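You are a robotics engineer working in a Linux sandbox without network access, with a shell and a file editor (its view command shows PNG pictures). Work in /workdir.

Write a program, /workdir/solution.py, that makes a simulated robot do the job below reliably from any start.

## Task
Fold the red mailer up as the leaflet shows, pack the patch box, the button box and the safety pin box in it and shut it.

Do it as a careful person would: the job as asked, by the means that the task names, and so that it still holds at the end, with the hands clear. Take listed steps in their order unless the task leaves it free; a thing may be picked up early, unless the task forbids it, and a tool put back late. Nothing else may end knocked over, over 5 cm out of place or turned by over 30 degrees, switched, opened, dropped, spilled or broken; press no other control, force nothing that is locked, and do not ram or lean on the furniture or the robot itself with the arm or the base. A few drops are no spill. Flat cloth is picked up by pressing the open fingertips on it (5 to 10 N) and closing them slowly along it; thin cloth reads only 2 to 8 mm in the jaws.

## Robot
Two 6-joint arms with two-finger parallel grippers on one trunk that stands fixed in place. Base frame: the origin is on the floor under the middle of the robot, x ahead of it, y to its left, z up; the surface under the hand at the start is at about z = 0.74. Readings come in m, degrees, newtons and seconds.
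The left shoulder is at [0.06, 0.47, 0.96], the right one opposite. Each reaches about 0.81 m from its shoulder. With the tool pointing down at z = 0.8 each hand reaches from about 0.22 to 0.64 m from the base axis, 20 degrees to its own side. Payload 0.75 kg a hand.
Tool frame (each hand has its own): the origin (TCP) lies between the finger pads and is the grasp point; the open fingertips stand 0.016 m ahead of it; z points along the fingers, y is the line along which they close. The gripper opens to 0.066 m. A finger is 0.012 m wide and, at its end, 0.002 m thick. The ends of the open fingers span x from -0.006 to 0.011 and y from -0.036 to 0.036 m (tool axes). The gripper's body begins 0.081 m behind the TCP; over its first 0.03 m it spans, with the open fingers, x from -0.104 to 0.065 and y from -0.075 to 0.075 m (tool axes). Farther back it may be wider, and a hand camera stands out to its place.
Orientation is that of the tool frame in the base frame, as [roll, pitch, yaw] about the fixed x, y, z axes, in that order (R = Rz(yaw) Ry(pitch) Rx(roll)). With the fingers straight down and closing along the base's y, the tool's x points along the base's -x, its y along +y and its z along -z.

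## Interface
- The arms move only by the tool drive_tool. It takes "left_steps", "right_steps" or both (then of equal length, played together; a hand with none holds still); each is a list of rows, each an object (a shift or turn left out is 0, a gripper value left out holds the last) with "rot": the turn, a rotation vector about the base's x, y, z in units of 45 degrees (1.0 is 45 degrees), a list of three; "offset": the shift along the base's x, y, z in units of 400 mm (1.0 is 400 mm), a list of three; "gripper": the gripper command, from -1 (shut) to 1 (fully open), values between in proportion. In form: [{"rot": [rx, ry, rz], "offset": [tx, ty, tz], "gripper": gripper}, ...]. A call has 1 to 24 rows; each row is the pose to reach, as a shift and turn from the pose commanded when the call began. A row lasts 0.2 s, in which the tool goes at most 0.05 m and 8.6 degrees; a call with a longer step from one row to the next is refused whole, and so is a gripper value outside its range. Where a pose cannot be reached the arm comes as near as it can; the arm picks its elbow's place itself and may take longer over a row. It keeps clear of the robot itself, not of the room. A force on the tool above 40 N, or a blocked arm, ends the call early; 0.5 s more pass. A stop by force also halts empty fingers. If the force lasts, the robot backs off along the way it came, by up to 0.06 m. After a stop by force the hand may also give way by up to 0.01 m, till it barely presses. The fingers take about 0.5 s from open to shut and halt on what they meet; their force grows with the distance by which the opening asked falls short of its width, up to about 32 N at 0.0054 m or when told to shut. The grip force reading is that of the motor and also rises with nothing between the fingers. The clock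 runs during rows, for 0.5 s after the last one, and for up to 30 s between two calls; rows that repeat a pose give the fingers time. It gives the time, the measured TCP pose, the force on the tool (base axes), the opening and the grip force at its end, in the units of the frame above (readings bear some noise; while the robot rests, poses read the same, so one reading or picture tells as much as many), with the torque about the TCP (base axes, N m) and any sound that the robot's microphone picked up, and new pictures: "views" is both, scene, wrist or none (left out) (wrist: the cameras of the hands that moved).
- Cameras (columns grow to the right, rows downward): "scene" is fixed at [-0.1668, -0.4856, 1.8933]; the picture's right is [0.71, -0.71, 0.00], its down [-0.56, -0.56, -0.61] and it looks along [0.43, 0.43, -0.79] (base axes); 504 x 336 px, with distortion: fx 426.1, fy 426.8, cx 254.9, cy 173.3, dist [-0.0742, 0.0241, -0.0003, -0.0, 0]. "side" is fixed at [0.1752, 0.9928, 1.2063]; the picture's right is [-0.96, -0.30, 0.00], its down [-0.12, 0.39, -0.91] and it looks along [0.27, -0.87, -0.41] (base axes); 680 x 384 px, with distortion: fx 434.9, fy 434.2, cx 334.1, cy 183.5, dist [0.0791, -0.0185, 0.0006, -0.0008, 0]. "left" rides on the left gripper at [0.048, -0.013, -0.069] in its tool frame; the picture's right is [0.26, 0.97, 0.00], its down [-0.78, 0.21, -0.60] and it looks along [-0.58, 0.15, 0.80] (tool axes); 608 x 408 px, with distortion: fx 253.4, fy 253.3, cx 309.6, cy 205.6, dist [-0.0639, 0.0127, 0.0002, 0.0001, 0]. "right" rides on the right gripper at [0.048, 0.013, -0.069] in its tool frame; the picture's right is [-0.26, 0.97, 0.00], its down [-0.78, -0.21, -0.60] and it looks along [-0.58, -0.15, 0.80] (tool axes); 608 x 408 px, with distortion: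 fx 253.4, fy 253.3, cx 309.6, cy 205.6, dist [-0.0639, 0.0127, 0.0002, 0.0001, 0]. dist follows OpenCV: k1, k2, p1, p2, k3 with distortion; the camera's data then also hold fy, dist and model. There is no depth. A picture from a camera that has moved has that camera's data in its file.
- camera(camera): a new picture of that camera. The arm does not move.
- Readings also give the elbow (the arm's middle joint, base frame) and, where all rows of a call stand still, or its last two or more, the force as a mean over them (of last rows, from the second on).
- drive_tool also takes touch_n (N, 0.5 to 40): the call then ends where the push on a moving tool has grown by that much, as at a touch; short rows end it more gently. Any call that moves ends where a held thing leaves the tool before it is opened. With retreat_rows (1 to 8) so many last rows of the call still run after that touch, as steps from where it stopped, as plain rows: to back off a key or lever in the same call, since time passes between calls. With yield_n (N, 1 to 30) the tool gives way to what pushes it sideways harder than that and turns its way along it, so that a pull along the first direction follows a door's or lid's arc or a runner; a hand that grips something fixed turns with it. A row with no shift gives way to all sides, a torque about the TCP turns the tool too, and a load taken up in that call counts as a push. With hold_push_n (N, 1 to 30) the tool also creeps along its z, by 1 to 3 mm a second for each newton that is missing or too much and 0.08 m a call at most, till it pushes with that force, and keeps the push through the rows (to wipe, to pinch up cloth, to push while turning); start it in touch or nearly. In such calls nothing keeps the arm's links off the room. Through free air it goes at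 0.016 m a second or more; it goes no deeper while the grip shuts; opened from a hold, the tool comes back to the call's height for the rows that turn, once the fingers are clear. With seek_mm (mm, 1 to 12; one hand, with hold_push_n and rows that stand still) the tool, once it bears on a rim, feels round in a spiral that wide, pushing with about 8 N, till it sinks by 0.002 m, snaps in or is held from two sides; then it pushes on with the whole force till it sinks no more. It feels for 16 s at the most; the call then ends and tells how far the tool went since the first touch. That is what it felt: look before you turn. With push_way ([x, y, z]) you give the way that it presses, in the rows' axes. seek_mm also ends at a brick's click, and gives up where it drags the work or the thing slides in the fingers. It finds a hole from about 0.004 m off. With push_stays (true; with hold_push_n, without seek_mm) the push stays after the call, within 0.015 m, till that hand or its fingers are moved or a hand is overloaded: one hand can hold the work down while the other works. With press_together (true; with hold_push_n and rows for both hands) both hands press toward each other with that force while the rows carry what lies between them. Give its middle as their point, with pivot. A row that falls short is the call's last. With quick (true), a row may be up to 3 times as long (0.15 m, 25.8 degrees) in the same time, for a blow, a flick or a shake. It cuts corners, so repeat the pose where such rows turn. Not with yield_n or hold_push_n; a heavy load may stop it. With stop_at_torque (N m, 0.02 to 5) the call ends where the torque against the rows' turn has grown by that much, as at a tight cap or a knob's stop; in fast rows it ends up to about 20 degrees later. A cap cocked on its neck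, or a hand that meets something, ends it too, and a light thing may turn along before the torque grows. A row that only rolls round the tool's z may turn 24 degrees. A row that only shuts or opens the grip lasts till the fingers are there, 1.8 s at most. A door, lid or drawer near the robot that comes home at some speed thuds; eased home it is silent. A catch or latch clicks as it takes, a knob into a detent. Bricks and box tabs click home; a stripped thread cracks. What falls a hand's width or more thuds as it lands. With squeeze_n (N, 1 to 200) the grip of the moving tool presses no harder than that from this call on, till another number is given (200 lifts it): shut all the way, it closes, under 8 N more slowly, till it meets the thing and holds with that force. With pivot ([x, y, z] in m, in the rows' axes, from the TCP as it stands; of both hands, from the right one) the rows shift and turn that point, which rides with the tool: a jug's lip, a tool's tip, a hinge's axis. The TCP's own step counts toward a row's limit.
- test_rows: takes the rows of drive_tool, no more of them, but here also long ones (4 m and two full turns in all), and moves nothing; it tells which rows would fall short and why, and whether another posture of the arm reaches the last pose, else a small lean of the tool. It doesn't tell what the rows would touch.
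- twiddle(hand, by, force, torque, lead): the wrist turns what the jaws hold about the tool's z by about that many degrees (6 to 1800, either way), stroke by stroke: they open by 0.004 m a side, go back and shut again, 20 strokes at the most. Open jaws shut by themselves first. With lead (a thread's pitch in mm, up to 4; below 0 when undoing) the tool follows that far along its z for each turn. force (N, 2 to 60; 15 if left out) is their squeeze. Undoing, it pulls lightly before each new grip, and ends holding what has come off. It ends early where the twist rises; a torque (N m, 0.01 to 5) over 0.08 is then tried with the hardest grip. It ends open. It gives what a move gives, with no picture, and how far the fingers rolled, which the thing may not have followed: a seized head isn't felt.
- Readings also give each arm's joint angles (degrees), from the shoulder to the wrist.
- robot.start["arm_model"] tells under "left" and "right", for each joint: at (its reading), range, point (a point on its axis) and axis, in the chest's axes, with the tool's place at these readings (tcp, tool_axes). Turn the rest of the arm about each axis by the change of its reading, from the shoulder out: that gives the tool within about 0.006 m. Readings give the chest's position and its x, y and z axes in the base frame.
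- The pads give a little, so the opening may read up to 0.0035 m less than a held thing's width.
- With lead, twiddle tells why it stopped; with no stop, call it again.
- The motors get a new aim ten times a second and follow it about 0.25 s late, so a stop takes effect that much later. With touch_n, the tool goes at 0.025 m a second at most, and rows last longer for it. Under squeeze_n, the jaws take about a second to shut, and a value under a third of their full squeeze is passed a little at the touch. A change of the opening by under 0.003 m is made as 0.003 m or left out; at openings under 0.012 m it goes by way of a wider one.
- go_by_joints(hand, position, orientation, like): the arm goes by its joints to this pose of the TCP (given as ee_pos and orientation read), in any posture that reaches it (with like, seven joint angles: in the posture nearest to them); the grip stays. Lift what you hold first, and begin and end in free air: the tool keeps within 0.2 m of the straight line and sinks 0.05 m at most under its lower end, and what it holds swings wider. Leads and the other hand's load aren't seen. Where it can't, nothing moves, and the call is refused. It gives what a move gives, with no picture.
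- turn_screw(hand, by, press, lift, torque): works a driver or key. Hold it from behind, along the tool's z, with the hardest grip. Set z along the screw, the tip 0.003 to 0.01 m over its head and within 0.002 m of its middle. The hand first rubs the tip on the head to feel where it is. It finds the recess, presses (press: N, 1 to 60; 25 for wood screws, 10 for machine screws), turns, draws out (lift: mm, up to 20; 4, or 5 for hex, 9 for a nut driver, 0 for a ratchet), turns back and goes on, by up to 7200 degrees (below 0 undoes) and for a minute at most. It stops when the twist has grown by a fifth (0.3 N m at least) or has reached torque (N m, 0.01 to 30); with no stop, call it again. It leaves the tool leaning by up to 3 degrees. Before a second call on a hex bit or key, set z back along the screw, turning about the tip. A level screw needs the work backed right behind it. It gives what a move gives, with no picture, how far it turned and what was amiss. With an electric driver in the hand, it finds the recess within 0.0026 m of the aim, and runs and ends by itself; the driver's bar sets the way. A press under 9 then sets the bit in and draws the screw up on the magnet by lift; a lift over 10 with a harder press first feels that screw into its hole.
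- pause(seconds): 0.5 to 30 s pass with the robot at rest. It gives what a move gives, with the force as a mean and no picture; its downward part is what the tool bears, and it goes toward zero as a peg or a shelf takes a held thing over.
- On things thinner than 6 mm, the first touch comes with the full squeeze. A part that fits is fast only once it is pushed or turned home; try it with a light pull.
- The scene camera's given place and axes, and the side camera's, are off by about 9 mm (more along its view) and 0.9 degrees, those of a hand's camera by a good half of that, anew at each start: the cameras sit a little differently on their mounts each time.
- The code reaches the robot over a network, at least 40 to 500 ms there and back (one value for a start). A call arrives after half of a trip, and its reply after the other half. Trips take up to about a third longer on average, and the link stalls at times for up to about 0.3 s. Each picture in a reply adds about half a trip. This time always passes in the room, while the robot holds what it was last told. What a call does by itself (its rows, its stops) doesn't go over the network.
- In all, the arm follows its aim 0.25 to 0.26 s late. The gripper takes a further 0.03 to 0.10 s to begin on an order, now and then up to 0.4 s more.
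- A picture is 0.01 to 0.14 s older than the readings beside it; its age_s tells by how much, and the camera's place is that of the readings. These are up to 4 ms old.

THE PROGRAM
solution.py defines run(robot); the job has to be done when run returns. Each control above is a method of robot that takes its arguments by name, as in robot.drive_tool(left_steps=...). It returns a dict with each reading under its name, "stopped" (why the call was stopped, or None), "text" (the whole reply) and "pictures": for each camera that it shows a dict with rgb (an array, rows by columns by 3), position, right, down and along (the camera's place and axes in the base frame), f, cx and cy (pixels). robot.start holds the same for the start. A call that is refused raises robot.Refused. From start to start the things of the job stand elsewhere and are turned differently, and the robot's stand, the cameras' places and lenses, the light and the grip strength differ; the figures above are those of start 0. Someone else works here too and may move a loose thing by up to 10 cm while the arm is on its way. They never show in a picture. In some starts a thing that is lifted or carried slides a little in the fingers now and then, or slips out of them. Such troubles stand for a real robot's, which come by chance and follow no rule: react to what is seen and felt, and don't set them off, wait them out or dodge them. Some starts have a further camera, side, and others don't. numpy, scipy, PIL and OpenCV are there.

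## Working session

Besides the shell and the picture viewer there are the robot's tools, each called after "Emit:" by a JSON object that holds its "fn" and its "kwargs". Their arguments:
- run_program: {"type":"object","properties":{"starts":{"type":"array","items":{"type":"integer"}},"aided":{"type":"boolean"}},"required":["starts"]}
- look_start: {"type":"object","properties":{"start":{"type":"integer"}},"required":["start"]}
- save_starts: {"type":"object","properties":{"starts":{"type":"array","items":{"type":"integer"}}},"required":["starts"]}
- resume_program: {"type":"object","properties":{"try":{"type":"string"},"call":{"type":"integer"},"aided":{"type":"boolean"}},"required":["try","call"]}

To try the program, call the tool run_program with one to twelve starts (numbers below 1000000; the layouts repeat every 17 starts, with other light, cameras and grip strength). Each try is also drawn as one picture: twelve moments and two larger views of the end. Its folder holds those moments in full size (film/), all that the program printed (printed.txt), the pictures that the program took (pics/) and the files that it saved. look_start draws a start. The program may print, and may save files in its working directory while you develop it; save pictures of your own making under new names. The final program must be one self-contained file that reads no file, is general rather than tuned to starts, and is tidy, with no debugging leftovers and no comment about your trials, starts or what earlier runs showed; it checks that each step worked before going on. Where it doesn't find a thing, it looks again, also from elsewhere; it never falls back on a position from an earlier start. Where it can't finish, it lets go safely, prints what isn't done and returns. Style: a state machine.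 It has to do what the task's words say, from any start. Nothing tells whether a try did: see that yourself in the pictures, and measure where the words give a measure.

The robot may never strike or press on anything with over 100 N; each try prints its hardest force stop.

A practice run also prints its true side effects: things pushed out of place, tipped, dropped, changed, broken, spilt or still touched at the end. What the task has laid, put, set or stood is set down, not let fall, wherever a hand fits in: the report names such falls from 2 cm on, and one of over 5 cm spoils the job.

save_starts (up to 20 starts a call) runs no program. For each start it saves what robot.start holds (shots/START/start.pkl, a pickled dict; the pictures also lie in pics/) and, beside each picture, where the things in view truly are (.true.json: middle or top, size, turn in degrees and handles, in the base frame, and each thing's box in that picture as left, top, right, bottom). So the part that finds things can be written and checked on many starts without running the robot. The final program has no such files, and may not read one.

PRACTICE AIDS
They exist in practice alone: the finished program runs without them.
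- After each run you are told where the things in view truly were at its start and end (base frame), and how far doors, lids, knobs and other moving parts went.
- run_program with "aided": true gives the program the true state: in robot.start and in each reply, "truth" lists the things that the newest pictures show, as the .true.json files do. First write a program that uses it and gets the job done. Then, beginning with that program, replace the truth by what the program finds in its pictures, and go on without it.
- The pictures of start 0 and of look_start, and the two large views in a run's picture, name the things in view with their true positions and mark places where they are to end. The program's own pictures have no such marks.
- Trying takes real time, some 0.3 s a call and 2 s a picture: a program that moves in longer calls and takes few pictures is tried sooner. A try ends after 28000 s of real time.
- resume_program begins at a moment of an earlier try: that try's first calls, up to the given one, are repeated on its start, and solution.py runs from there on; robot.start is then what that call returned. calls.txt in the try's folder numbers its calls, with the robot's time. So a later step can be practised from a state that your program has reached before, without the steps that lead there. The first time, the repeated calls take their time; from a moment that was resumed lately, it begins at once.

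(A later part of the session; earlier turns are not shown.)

```bash
cd /workdir && ls && wc -l src/*.py exp_job.py keep_front.py lab.py mock.py
```

```text
__pycache__
b.sh
body.py
body_keep.py
chk.py
core.py
dev.py
dry.sh
ds.py
exp_cal.py
exp_job.py
keep_front.py
kin.py
lab.py
lib0.py
mk.sh
mock.py
old
pics
probe.py
runs
sheet.py
shots
solution.py
src
start0
t1.py
t10.py
t11.py
t12.py
t2.py
t3.py
t4.py
t5.py
t6.py
t7.py
t8.py
t9.py
up.py
v
vis.py
  157 src/a_geometry.py
  210 src/b1_vision.py
  235 src/b2_models.py
  312 src/c_arm.py
  183 exp_job.py
   16 keep_front.py
   57 lab.py
   53 mock.py
 1223 total
```

```bash
cd /workdir && cat src/a_geometry.py src/b1_vision.py
```

```text
"""Folds a roll-end mailer, packs three small boxes into it and shuts it.

Lengths are in metres and angles in degrees, except in the mailer's own frame, which is in
millimetres: X from the front wall toward the lid, Y to the left, Z up from the table.
"""
import copy
import itertools
import math
import re

import cv2
import numpy as np
from scipy.optimize import least_squares
from scipy.spatial.transform import Rotation

A = np.array
EX, EY, EZ = np.eye(3)
TABLE = 0.74
CARD = 0.003
CELL = 0.004
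GRID = np.stack(np.meshgrid(np.arange(0.15, 0.9, CELL), np.arange(-0.6, 0.8, CELL), indexing='ij'), -1)


class Trouble(Exception):
    """A step did not work and cannot be put right."""


class Stopped(Exception):
    """A move of this arm ended early."""

    def __init__(self, arm, why):
        super().__init__(why)
        self.arm = arm


def unit(v):
    v = A(v, float)
    return v / np.linalg.norm(v)


def rotm(v):
    return cv2.Rodrigues(A(v, float))[0]


def rotv(R):
    return Rotation.from_matrix(R).as_rotvec()


def rot(axis, deg):
    return rotm(unit(axis) * math.radians(deg))


def rz(deg):
    return rot(EZ, deg)


def cosd(a):
    return math.cos(math.radians(a))


def sind(a):
    return math.sin(math.radians(a))


def wrap(a, period=360):
    return (a + period / 2) % period - period / 2


def turn_between(R0, R1):
    return math.degrees(np.linalg.norm(rotv(R1 @ R0.T)))


def aim(azimuth, tilt, roll=0):
    """Axes of a hand whose fingers lean by tilt from straight down toward azimuth.

    With no roll the fingers lie side by side and the hand's camera is beneath them; a roll of 90
    puts one finger under the other and the camera on the left."""
    return rz(azimuth) @ rot(EY, -tilt) @ np.diag([-1.0, 1.0, -1.0]) @ rz(roll)


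def arc(cx, cy, r, a0, a1):
    return [(cx + r * cosd(a), cy + r * sind(a)) for a in np.linspace(a0, a1, 5)]


def make_panels():
    """name: (parent, point on the crease, its axis, outline), all as the blank lies flat."""
    panels = {}

    def add(name, parent, pivot, axis, outline):
        poly = A(outline, float) / 1000
        if cv2.contourArea(poly.astype('float32'), True) < 0:
            poly = poly[::-1]
        panels[name] = (parent, A([*pivot, 1.5]) / 1000, A(axis, float), poly)

    add('base', None, (0, 0), EZ, [(-59, -98.3), (59, -98.3), (59, 98.3), (-59, 98.3)])
    add('front', 'base', (-59, 0), EY,
        [(-59, -95), (-59, 95), (-132, 95)] + arc(-132, 0, 10, 90, -90) + [(-132, -95)])
    add('back', 'base', (59, 0), -EY, [(59, -95), (59, 95), (132.2, 95), (132.2, -95)])
    add('lid', 'back', (132.2, 0), -EY, [(132.2, -87.2), (132.2, 87.2), (247, 87.2), (247, -87.2)])
    add('tuck', 'lid', (247, 0), -EY,
        [(247, -82.3), (247, 82.3)] + arc(294.7, 64.3, 18, 90, 0) + arc(294.7, -64.3, 18, 0, -90))
    ear = [(62, 95), (130, 95), (127.5, 125), (114, 149.8), (62, 149.8)]
    wing = [(134, 87.2), (239.5, 87.2), (217, 151), (183, 151), (170, 142), (159.7, 133),
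            (147.7, 119.4), (138.3, 104)]
    for side, s in (('l', 1), ('r', -1)):
        for name, parent, y, k, outline in (
                ('fe', 'front', 95, -1, ear), ('be', 'back', 95, 1, ear), ('w', 'lid', 87.2, 1, wing),
                ('o', 'base', 98.3, 1, [(-60.2, 98.3), (60.2, 98.3), (60.2, 171.3), (-60.2, 171.3)]),
                ('t', side + 'o', 171.3, 1, [(-57, 171.3), (57, 171.3), (57, 178.2), (-57, 178.2)]),
                ('i', side + 't', 178.2, 1, [(-56, 178.2), (56, 178.2), (53.2, 248.5), (-53.2, 248.5)])):
            add(side + name, parent, (0, s * y), s * EX, [(k * u, s * v) for u, v in outline])
    return panels


PANELS = make_panels()


def panel_frames(angles):
    """name: (R, t), which take a panel from the flat blank to its place at these crease angles."""
    frames = {}
    for name, (parent, pivot, axis, _) in PANELS.items():
        if parent is None:
            frames[name] = (np.eye(3), np.zeros(3))
        else:
            R = rot(axis, angles.get(name, 0.0))
            Rp, tp = frames[parent]
            frames[name] = (Rp @ R, tp + Rp @ (pivot - R @ pivot))
    return frames


def on(panel, point, angles):
    """Where a point of the flat blank comes to lie when it goes with this panel."""
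    R, t = panel_frames(angles)[panel]
    return R @ A(point, float) + t * 1000


class Place:
    """Where the mailer's base lies on the table."""

    def __init__(self, x, y, yaw):
        self.x, self.y, self.yaw = x, y, yaw
        self.R, self.t = rz(yaw), A([x, y, TABLE])

    def at(self, *mm):
        return self.t + self.R @ np.ravel(mm) / 1000

    def local(self, p):
        return (A(p) - self.t) @ self.R * 1000

    def toward(self, other, share, turn=None):
        return Place(*(self.t + (other.t - self.t) * share)[:2],
                     self.yaw + wrap(other.yaw - self.yaw) * (share if turn is None else turn))

    def near(self, other, metres, degrees):
        return np.linalg.norm(self.t - other.t) < metres and abs(wrap(self.yaw - other.yaw)) < degrees


class View:
    """A picture with its lens and the place of its camera."""

    def __init__(self, picture):
        self.rgb = picture['rgb'].astype('float32')
        f = picture['f']
        self.K = A([[f, 0, picture['cx']], [0, picture.get('fy', f), picture['cy']], [0, 0, 1]])
        self.dist = A(picture.get('dist', [0] * 5), float)
        u, _, v = np.linalg.svd(np.column_stack([picture[k] for k in ('right', 'down', 'along')]))
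        self.R, self.t = u @ v, A(picture['position'], float)
        self.slack = (0.0007, 0.003)

    def pixel(self, Q):
        """Pixels of points that are given in the camera's frame."""
        z = np.maximum(Q[..., 2], 1e-3)
        x, y = Q[..., 0] / z, Q[..., 1] / z
        k1, k2, p1, p2, k3 = self.dist
        r2 = np.minimum(x * x + y * y, 2.5)
        g = 1 + r2 * (k1 + r2 * (k2 + r2 * k3))
        u = x * g + 2 * p1 * x * y + p2 * (r2 + 2 * x * x)
        v = y * g + p1 * (r2 + 2 * y * y) + 2 * p2 * x * y
        return np.stack([self.K[0, 0] * u + self.K[0, 2], self.K[1, 1] * v + self.K[1, 2]], -1)

    def project(self, P):
        return self.pixel((P - self.t) @ self.R)

    def inside(self, uv, margin=4):
        h, w = self.rgb.shape[:2]
        return ((uv[..., 0] > margin) & (uv[..., 0] < w - 1 - margin)
                & (uv[..., 1] > margin) & (uv[..., 1] < h - 1 - margin))

    def sees(self, P):
        Q = (P - self.t) @ self.R
        return (Q[..., 2] > 0.5 * np.linalg.norm(Q, axis=-1)) & self.inside(self.pixel(Q))

    def sample(self, uv):
        uv = uv.astype('float32')
        return cv2.remap(self.rgb, uv[..., 0], uv[..., 1], cv2.INTER_LINEAR)

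    def normals(self, Q, along, outward):
        """Unit normals in the picture of edges that run along `along` through the points Q."""
        uv = self.pixel(Q)
        d = self.pixel(Q + along * 1e-4) - uv
        n = np.column_stack([d[:, 1], -d[:, 0]]) / (np.linalg.norm(d, axis=1, keepdims=True) + 1e-12)
        return uv, n * np.where(np.sum((self.pixel(Q + outward * 1e-4) - uv) * n, 1) < 0, -1, 1)[:, None]

    def gradients(self, Q, n):
        """How far the pixels move along n when the points Q move by a metre along each axis."""
        uv = self.pixel(Q)
        return np.stack([np.sum((self.pixel(Q + e * 1e-5) - uv) * n, 1) / 1e-5 for e in np.eye(3)], 1)


def excess(c, i, j):
    """By what share the colours c hold more of channel i than of channel j."""
    return (c[..., i] - c[..., j]) / (c[..., i] + c[..., j] + 6)


def redness(c):
    return excess(c, 0, 1)


def is_card(c):
    return (redness(c) > 0.2) & (excess(c, 1, 2) < 0.2)


def is_yellow(c):
    return (excess(c, 1, 2) > 0.3) & (redness(c) > 0) & (redness(c) < 0.24)


def is_blue(c):
    return (excess(c, 2, 0) > 0.1) & (excess(c, 2, 1) > 0.08)


def is_green(c):
    return (redness(c) < -0.21) & (excess(c, 1, 2) > 0.1)


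def is_white(c):
    return (c.min(-1) > 0.76 * c.max(-1)) & (c.min(-1) > 80) & (redness(c) > -0.045)


def is_table(c):
    return (redness(c) < -0.02) & (c[..., 1] > 30) & (c[..., 1] > 0.97 * c[..., 2])


def card_on_table(c):
    """Rates each step of the profiles c as a change from card to table."""
    red, table = redness(c), is_table(c)
    ok = (red[:, :-14] > 0.17) & (red[:, 2:-12] > 0.17) & table[:, 12:-2] & table[:, 14:]
    return np.where(ok, red[:, 5:-9] - red[:, 9:-5], -9), c[..., 0] - c[..., 1]


def card_on_light(c):
    """The same, where the background may also be something as light as the card's red."""
    red, green = redness(c), c[..., 1]
    clear = is_table(c)[:, 12:] | ((red[:, 12:] < 0.05) & (green[:, 12:] > 1.1 * c[:, :-12, 0]))
    ok = (red[:, :-14] > 0.17) & (red[:, 2:-12] > 0.17) & clear[:, :-2] & clear[:, 2:]
    return np.where(ok, red[:, 5:-9] - red[:, 9:-5], -9), c[..., 0] - green


def cut_on_card(c):
    """Rates each step of the profiles c as the middle of a pale cut edge with red card on both sides."""
    red = redness(c)
    sides = np.minimum(red[:, :-14], red[:, 14:])
    middle = (red[:, 6:-8] + red[:, 7:-7] + red[:, 8:-6]) / 3
    dip = np.maximum(np.percentile(red, 70, axis=1, keepdims=True) - 0.03 - red, 0)
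    return np.where(sides > 0.25, sides - middle - 0.04, -9), -200 * (np.cumsum(dip, 1) - dip / 2)


def finger_on_light(c):
    """Rates each step of the profiles c as a change from a dark finger to something lighter."""
    v = c.max(2)
    dark, light = np.maximum(v[:, :-14], v[:, 2:-12]), np.minimum(v[:, 12:-2], v[:, 14:])
    ok = (dark < 70) & (light > 1.6 * dark + 12)
    return np.where(ok, (v[:, 9:-5] - v[:, 5:-9]) / (light + 5) - 0.1, -9), -v


def find_edges(view, uv, n, reach, rate):
    """Looks along the normals n for the edge that `rate` describes; gives its pixels and which are found."""
    steps = np.arange(-reach - 4, reach + 4.01, 0.5)
    score, level = rate(view.sample(uv[:, None] + n[:, None] * steps[None, :, None]))
    score = score - 0.003 * abs(steps[7:-7])
    rows, k = np.arange(len(uv)), score.argmax(1)
    window = level[rows[:, None], k[:, None] + np.arange(15)]
    high, low = window[:, :3].mean(1, keepdims=True), window[:, -3:].mean(1, keepdims=True)
    share = np.clip((window - low) / np.maximum(high - low, 1), -0.2, 1.2)
    found = uv + n * (steps[k + 7] + (share.sum(1) - 7.5) * 0.5)[:, None]
    return found, (score[rows, k] > 0) & view.inside(found)


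def fit_pose(view, R, t, edges, rate, reaches, slack):
    """Fits the pose (R, t) of a rigid thing in the camera's frame to its edges in the picture."""
    R0, t0 = R, t
    for reach in reaches:
        P, along, outward = edges(-R.T @ t)
        Q = P @ R.T + t
        uv, n = view.normals(Q, along @ R.T, outward @ R.T)
        found, good = find_edges(view, uv, n, reach, rate)
        good &= (Q[:, 2] > 0.02) & view.inside(uv)
        if good.sum() < 15:
            return None
        P, n, found = P[good], n[good], found[good]
        for _ in range(6):
            Q = P @ R.T + t
            miss = np.sum((found - view.pixel(Q)) * n, 1)
            G = view.gradients(Q, n)
            J = np.hstack([G, np.cross(Q, G)])
            scale = max(0.5, min(reach / 2, 1.5 * np.median(abs(miss))))
            weight = 1 / (1 + (miss / scale) ** 2)
            info = J.T @ (J * weight[:, None])
            gone = np.append(t - R @ R0.T @ t0, rotv(R @ R0.T))
            prior = (2 * scale / np.repeat(slack, 3)) ** 2
            x = np.linalg.solve(info + np.diag(prior), J.T @ (weight * miss) - prior * gone)
            R, t = rotm(x[3:]) @ R, rotm(x[3:]) @ t + x[:3]
    return dict(R=R, t=t, info=info, hits=int((abs(miss) < 1).sum()), found=len(miss))


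def outline_points(gap=0.001):
    """Points round each flat panel: its number, the points, their outward normals and which border on card."""
    shapes = [(p[3] * 1e4).astype('float32') for p in PANELS.values()]
    found = []
    for part, (name, (_, _, _, poly)) in enumerate(PANELS.items()):
        for a, b in zip(poly, np.roll(poly, -1, 0)):
            length, d = np.linalg.norm(b - a), unit(b - a)
            out, count = A([d[1], -d[0]]), int(length / 0.004) - 1
            for s in np.linspace(0.004, length - 0.004, count) if count > 1 else [length / 2]:
                p = a + d * s
                covered = any(cv2.pointPolygonTest(shape, tuple((p + out * e) * 1e4), False) >= 0
                              for shape in shapes for e in (0.001, gap))
                if not (name in ('li', 'ri') and abs(p[1]) > 0.248 and 0.016 < abs(p[0]) < 0.046):
                    found.append((part, [*p, 0], [*out, 0], covered))
    return [A(column) for column in zip(*found)]


def make_rim():
    _, points, normals, covered = outline_points(0.007)
    return points[~covered], normals[~covered]


RIM, RIM_NORMALS = make_rim()


def blank_edges(eye):
    facing = np.sum((eye - RIM) * RIM_NORMALS, 1) > 0
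    return RIM + np.where(facing, CARD / 2, CARD)[:, None] * EZ, np.cross(EZ, RIM_NORMALS), RIM_NORMALS


def fit_blank(view, place):
    """The pose of the flat blank in the camera's frame, if enough of its outline is seen."""
    fit = fit_pose(view, view.R.T @ place.R, view.R.T @ (place.t - view.t), blank_edges, card_on_table,
                   (40, 25, 14, 8, 4, 3), (0.04, 0.15))
    return fit if fit and fit['hits'] > 70 and fit['hits'] > 0.85 * fit['found'] else None


def finger_edges(width):
    """The edges of both fingertips that the hand's camera sees, in the frame of the tips."""
    points, along, outward = [], [], []
    for s in (1, -1):
        mirror = A([1, s, 1])
        for start, d, steps in (([4.86, 2.29, 0], [0.205, 0.415, -1], np.linspace(3, 25, 12)),
                                ([-4.86, 0, 0], [-0.357, 0.097, -1], np.linspace(3, 25, 12)),
                                ([-4.86, 0, 0], [1, 0, 0], np.linspace(1.5, 8.2, 10))):
            for k in steps:
                p = A(start) + A(d) * k
                points.append((p / 1000 + EY * width / 2) * mirror)
                along.append(A(d) * mirror)
                outward.append(unit(p - [0, 2, -8]) * mirror)
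    return A(points), A(along), A(outward)
```

```bash
cd /workdir && cat src/b2_models.py
```

```text
def fit_shape(views, shape, x, slack, reaches):
    """Fits the parameters x of a jointed shape to its edges in several pictures, which may each be a little off.

    Gives the parameters, their spread, and for each edge point that was sought its part and if it was hit."""
    start, x, size = A(x, float), A(x, float), len(x)
    views = [copy.copy(view) for view in views]
    slack = np.concatenate([slack, *(np.repeat(view.slack, 3) for view in views)])
    gone = np.zeros(len(slack))
    for reach in reaches:
        Rs, ts = shape.frames(x)
        nudged = [shape.frames(x + e * 1e-4) for e in np.eye(size)]
        dR, dt = A([R - Rs for R, _ in nudged]) / 1e-4, A([t - ts for _, t in nudged]) / 1e-4
        rows, misses, parts, seen = [np.zeros((0, len(slack)))], [[]], [[]], [np.zeros(0, bool)]
        for i, view in enumerate(views):
            pixels = int(np.clip(view.K[0, 0] * reach / np.linalg.norm(ts[0] - view.t), 3, 45))
            for rate, part, P, along, outward in shape.edges(view, Rs, ts):
                if len(P) == 0:
                    continue
                Q = (P - view.t) @ view.R
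                uv, n = view.normals(Q, along @ view.R, outward @ view.R)
                found, good = find_edges(view, uv, n, pixels, rate)
                G = view.gradients(Q, n)
                local = np.einsum('nj,njk->nk', P - ts[part], Rs[part])
                J = np.zeros((len(P), len(slack)))
                J[:, :size] = np.einsum('nj,mnj->nm', G @ view.R.T,
                                        np.einsum('mnjk,nk->mnj', dR[:, part], local) + dt[:, part])
                J[:, size + 6 * i:size + 6 * i + 6] = -np.hstack([G, np.cross(Q, G)])
                rows.append(J[good])
                misses.append(np.sum((found - uv) * n, 1)[good])
                parts.append(part)
                seen.append(good)
        J, miss, step = np.vstack(rows), np.concatenate(misses), np.zeros(len(slack))
        for _ in range(8):
            left = miss - J @ step
            scale = max(0.6, 1.5 * np.median(abs(left))) if len(left) else 1
            weight = 1 / (1 + (left / scale) ** 2) ** 2 / (2 * scale) ** 2
            info = J.T @ (J * weight[:, None]) + np.diag(slack ** -2.0)
            step = np.linalg.solve(info, J.T @ (weight * miss) - gone / slack ** 2)
        gone += step
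        x = start + gone[:size]
        for view, v in zip(views, step[size:].reshape(-1, 6)):
            view.t, view.R = view.t + view.R @ v[:3], view.R @ rotm(v[3:])
    hit = np.concatenate(seen)
    hit[hit.copy()] = abs(miss - J @ step) < 1.2
    return x, np.sqrt(np.diag(np.linalg.inv(info)))[:size], np.concatenate(parts).astype(int), hit


class Mailer:
    """The mailer as a jointed shape; its parameters are x, y, yaw and the angles of all creases."""

    names = list(PANELS)
    hulls = [cv2.convexHull(p[3].astype('float32'))[:, 0].astype(float) for p in PANELS.values()]
    part, points, normals, creased = outline_points()

    def frames(self, x):
        place, frames = Place(*x[:3]), panel_frames(dict(zip(self.names[1:], x[3:]))).values()
        return A([place.R @ R for R, _ in frames]), A([place.t + place.R @ (t + R[:, 2] * CARD / 2) for R, t in frames])

    def depth(self, eye, rays, Rs, ts):
        """How far along each ray the first panel lies."""
        first = np.full(len(rays), np.inf)
        for hull, R, t in zip(self.hulls, Rs, ts):
            origin, way = (eye - t) @ R, rays @ R
            far = -origin[2] / (way[:, 2] + 1e-12)
            out = (np.roll(hull, -1, 0) - hull)[:, ::-1] * [1, -1]
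            within = np.all((origin[:2] + way[:, :2] * far[:, None]) @ out.T < np.sum(out * hull, 1), 1)
            first = np.where(within & (far > 0), np.minimum(first, far), first)
        return first

    def edges(self, view, Rs, ts):
        """The edges in view: those with no card behind them, and cut edges that show as lines on card."""
        R = Rs[self.part]
        P = np.einsum('njk,nk->nj', R, self.points) + ts[self.part]
        out, up = np.einsum('njk,nk->nj', R, self.normals), R[:, :, 2]
        along, ray, far = np.cross(up, out), P - view.t, np.linalg.norm(P - view.t, axis=1)
        across = np.cross(along, ray)
        across *= (np.sign(np.sum(across * out, 1)) / np.linalg.norm(across, axis=1))[:, None]
        pixel, band = far / view.K[0, 0], CARD * abs(np.sum(across * up, 1))
        facing = (np.sum(ray * out, 1) < 0) & ~self.creased
        inner, here, close, outer = (self.depth(view.t, ray + across * (gap + k * pixel)[:, None], Rs, ts) * far - far
                                     for gap, k in ((0, -3), (-0.0002, 0), (0.0006, 0), (CARD / 2, 2.5)))
        outer = np.minimum(close, outer)
        shown = (here > -0.003) & np.isfinite(inner) & view.sees(P)
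        rim = shown & np.isinf(outer)
        line = shown & facing & (outer > 0.008) & ~rim & (band > 0.5 * pixel) & (band < 6.5 * pixel)
        edge = P + across * np.where(self.creased, CARD / 2, band * np.where(facing, -0.1, 0.5))[:, None]
        return [(card_on_light, self.part[rim], edge[rim], along[rim], across[rim]),
                (cut_on_card, self.part[line], P[line], along[line], across[line])]


def fit_mailer(views, place, angles, loose, far=0.012):
    """The mailer's place and crease angles as the pictures show them; loose: how far each angle may be off."""
    shape = Mailer()
    creases = shape.names[1:]
    x, spread, part, hit = fit_shape(
        views, shape, [place.x, place.y, place.yaw] + [angles.get(k, 0) for k in creases],
        [far, far, far * 300] + [loose.get(k, 0.7) for k in creases], (far, far * 0.6, 0.005, 0.003, 0.002))
    return dict(place=Place(*x[:3]), angles=dict(zip(creases, x[3:])), spread=dict(zip(creases, spread[3:])),
                vague=max(spread[0], spread[1], spread[2] / 500), hits=int(hit.sum()),
                share={k: (int(hit[part == i].sum()), int((part == i).sum())) for i, k in enumerate(shape.names)})


class Carton:
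    """One of the small boxes as a shape; its parameters are its place, its yaw and its pitch."""

    def __init__(self, name, size, paint):
        self.name, self.size, self.paint = name, A(size) / 1000, paint
        self.centre, self.yaw, self.pitch = None, 0.0, 0.0

    def frames(self, x):
        return A([rz(x[3]) @ rot(EY, x[4])]), A([x[:3]])

    def edges(self, view, Rs, ts):
        """The edges of its silhouette."""
        eye, half, found = (view.t - ts[0]) @ Rs[0], self.size / 2, []
        for i, j, k in ((0, 1, 2), (1, 2, 0), (2, 0, 1)):
            for a, b in ((1, 1), (1, -1), (-1, 1), (-1, -1)):
                if (a * eye[j] > half[j]) != (b * eye[k] > half[k]):
                    out = a * np.eye(3)[j] + b * np.eye(3)[k]
                    for s in np.arange(0.003 - half[i], half[i] - 0.002, 0.003):
                        found.append((out * half + s * np.eye(3)[i], np.eye(3)[i], out))
        P, along, out = (A(column) @ Rs[0].T for column in zip(*found))
        seen = view.sees(P + ts[0])
        return [(self.on_ground, np.zeros(seen.sum(), int), P[seen] + ts[0], along[seen], out[seen])]

    def on_ground(self, c):
        """Rates each step of the profiles c as a change from this box to the table or to card."""
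        own = self.paint(c)
        ground, inside = (is_table(c) | is_card(c)) & ~own, own | is_white(c)
        ok = (inside[:, :-14] | inside[:, 2:-12] | inside[:, 4:-10]) & ground[:, 12:-2] & ground[:, 14:]
        tint = c / (c.sum(2, keepdims=True) + 12)
        score = np.where(ok, abs(tint[:, 5:-9] - tint[:, 9:-5]).sum(2), -9)
        beyond = tint[np.arange(len(c)), score.argmax(1) + 13]
        return score, 500 * abs(tint - beyond[:, None]).sum(2)

    def footprint(self, centre=None, yaw=None, margin=(0, 0)):
        """Points that cover its outline from above."""
        centre, yaw = (self.centre, self.yaw) if centre is None else (centre, yaw)
        x, y = self.size[:2] / 2 + margin
        grid = np.stack(np.meshgrid(np.linspace(-x, x, 9), np.linspace(-y, y, 5), [0]), -1).reshape(-1, 3)
        return centre + grid @ rz(yaw).T

    def covers(self, P, margin=(0, 0)):
        """Which of the points lie over or under it."""
        return np.all(abs((P - self.centre) @ rz(self.yaw))[..., :2] < self.size[:2] / 2 + margin, -1)

    def fit(self, views, centre, yaw, far=0.008, held=False):
        """Takes the pose that the pictures show near the given one, if they show the box there."""
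        x, spread, _, hit = fit_shape(views, self, [*centre, yaw, self.pitch if held else 0],
                                      [far, far, far if held else 0.0007, 8, 10 if held else 0.3],
                                      (far, far * 0.6, 0.003, 0.002))
        if hit.sum() < (20 if held else 35) or max(spread[:2]) > 0.003:
            return False
        self.centre, self.yaw, self.pitch = x[:3], x[3], x[4]
        return True

    def find(self, views, height=0.0):
        """Searches the pictures for it, lying flat at this height over the table."""
        top = TABLE + height + self.size[2]
        own, other = np.zeros((2, *GRID.shape[:2]), 'float32')
        for view in views:
            c = from_above(view, top)
            paint = self.paint(c)
            own += paint
            other += 0.5 * is_white(c) - ((is_table(c) | is_card(c)) & ~paint)
        half = self.size[:2] / 2
        for _ in range(3):
            score, centre, yaw = best_match(own + other, lambda P: np.where(
                np.all(abs(P) < half, -1), 1, -0.5 * np.all(abs(P) < half + 0.012, -1)), 0.07, range(0, 180, 6),
                cv2.blur(own, (9, 9)) > 0.15)
            if centre is None:
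                break
            if self.fit(views, [*centre, top - self.size[2] / 2], yaw):
                return True
            own[np.linalg.norm(GRID - centre, axis=2) < 0.05] = 0
        return False


def from_above(view, height=TABLE):
    """The colours that a picture shows on a level plane, cell by cell; black where it does not see."""
    P = np.dstack([GRID, np.full(GRID.shape[:2], height)])
    steep = view.t[2] - height > 0.4 * np.linalg.norm(P - view.t, axis=2)
    return view.sample(view.project(P)) * (view.sees(P) & steep)[..., None]


def best_match(evidence, template, radius, yaws, allowed=True):
    """The score, the place and the yaw at which a template agrees best with the evidence on the grid."""
    span = np.arange(-round(radius / CELL), round(radius / CELL) + 1) * CELL
    P, best = np.stack(np.meshgrid(span, span, indexing='ij'), -1), (0, None, None)
    for yaw in yaws:
        kernel = template(P @ rz(yaw)[:2, :2]).astype('float32')
        score = cv2.filter2D(evidence.astype('float32'), -1, kernel, borderType=cv2.BORDER_CONSTANT) * allowed
        if score.max() > best[0]:
            best = score.max(), GRID[np.unravel_index(score.argmax(), score.shape)], yaw
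    return best


def under_mailer(P, names=PANELS, margin=0.0):
    """Which of the points, given in metres in the mailer's frame, lie on these panels of the flat blank."""
    within = np.zeros(P.shape[:-1], bool)
    for name, hull in zip(Mailer.names, Mailer.hulls):
        if name in names:
            out = A([unit(d) for d in np.roll(hull, -1, 0) - hull])[:, ::-1] * [1, -1]
            within |= np.all(P[..., :2] @ out.T < np.sum(out * hull, 1) + margin, -1)
    return within


def find_blank(views):
    """Searches the pictures for the flat blank."""
    evidence = sum(is_card(c) * 1.0 - is_table(c) for c in map(from_above, views))
    score, centre, yaw = best_match(evidence, lambda P: under_mailer(P, margin=0.001), 0.33, range(-180, 180, 4))
    return Place(*centre, yaw) if score * CELL ** 2 > 0.04 else None


def bare_table(view):
    """The cells of the grid in which a picture shows the table's own colour."""
    c = cv2.blur(from_above(view), (2, 2))
    tint, green = c / (c.sum(2, keepdims=True) + 1e-6) - 1 / 3, is_table(c)
    if green.sum() < 500:
        return green & False
    usual = np.median(tint[green], 0)
    return green & (np.linalg.norm(tint - usual, axis=2) < 0.55 * np.linalg.norm(usual))


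def cells(grid, P):
    """The values of a grid at these points."""
    i, j = np.moveaxis(np.round((P[..., :2] - GRID[0, 0]) / CELL).astype(int), -1, 0)
    return grid[np.clip(i, 0, grid.shape[0] - 1), np.clip(j, 0, grid.shape[1] - 1)]


def make_cartons():
    return [Carton('patch box', (95, 52, 16), is_yellow), Carton('button box', (70, 46, 16), is_blue),
            Carton('safety pin box', (60, 40, 16), is_green)]
```

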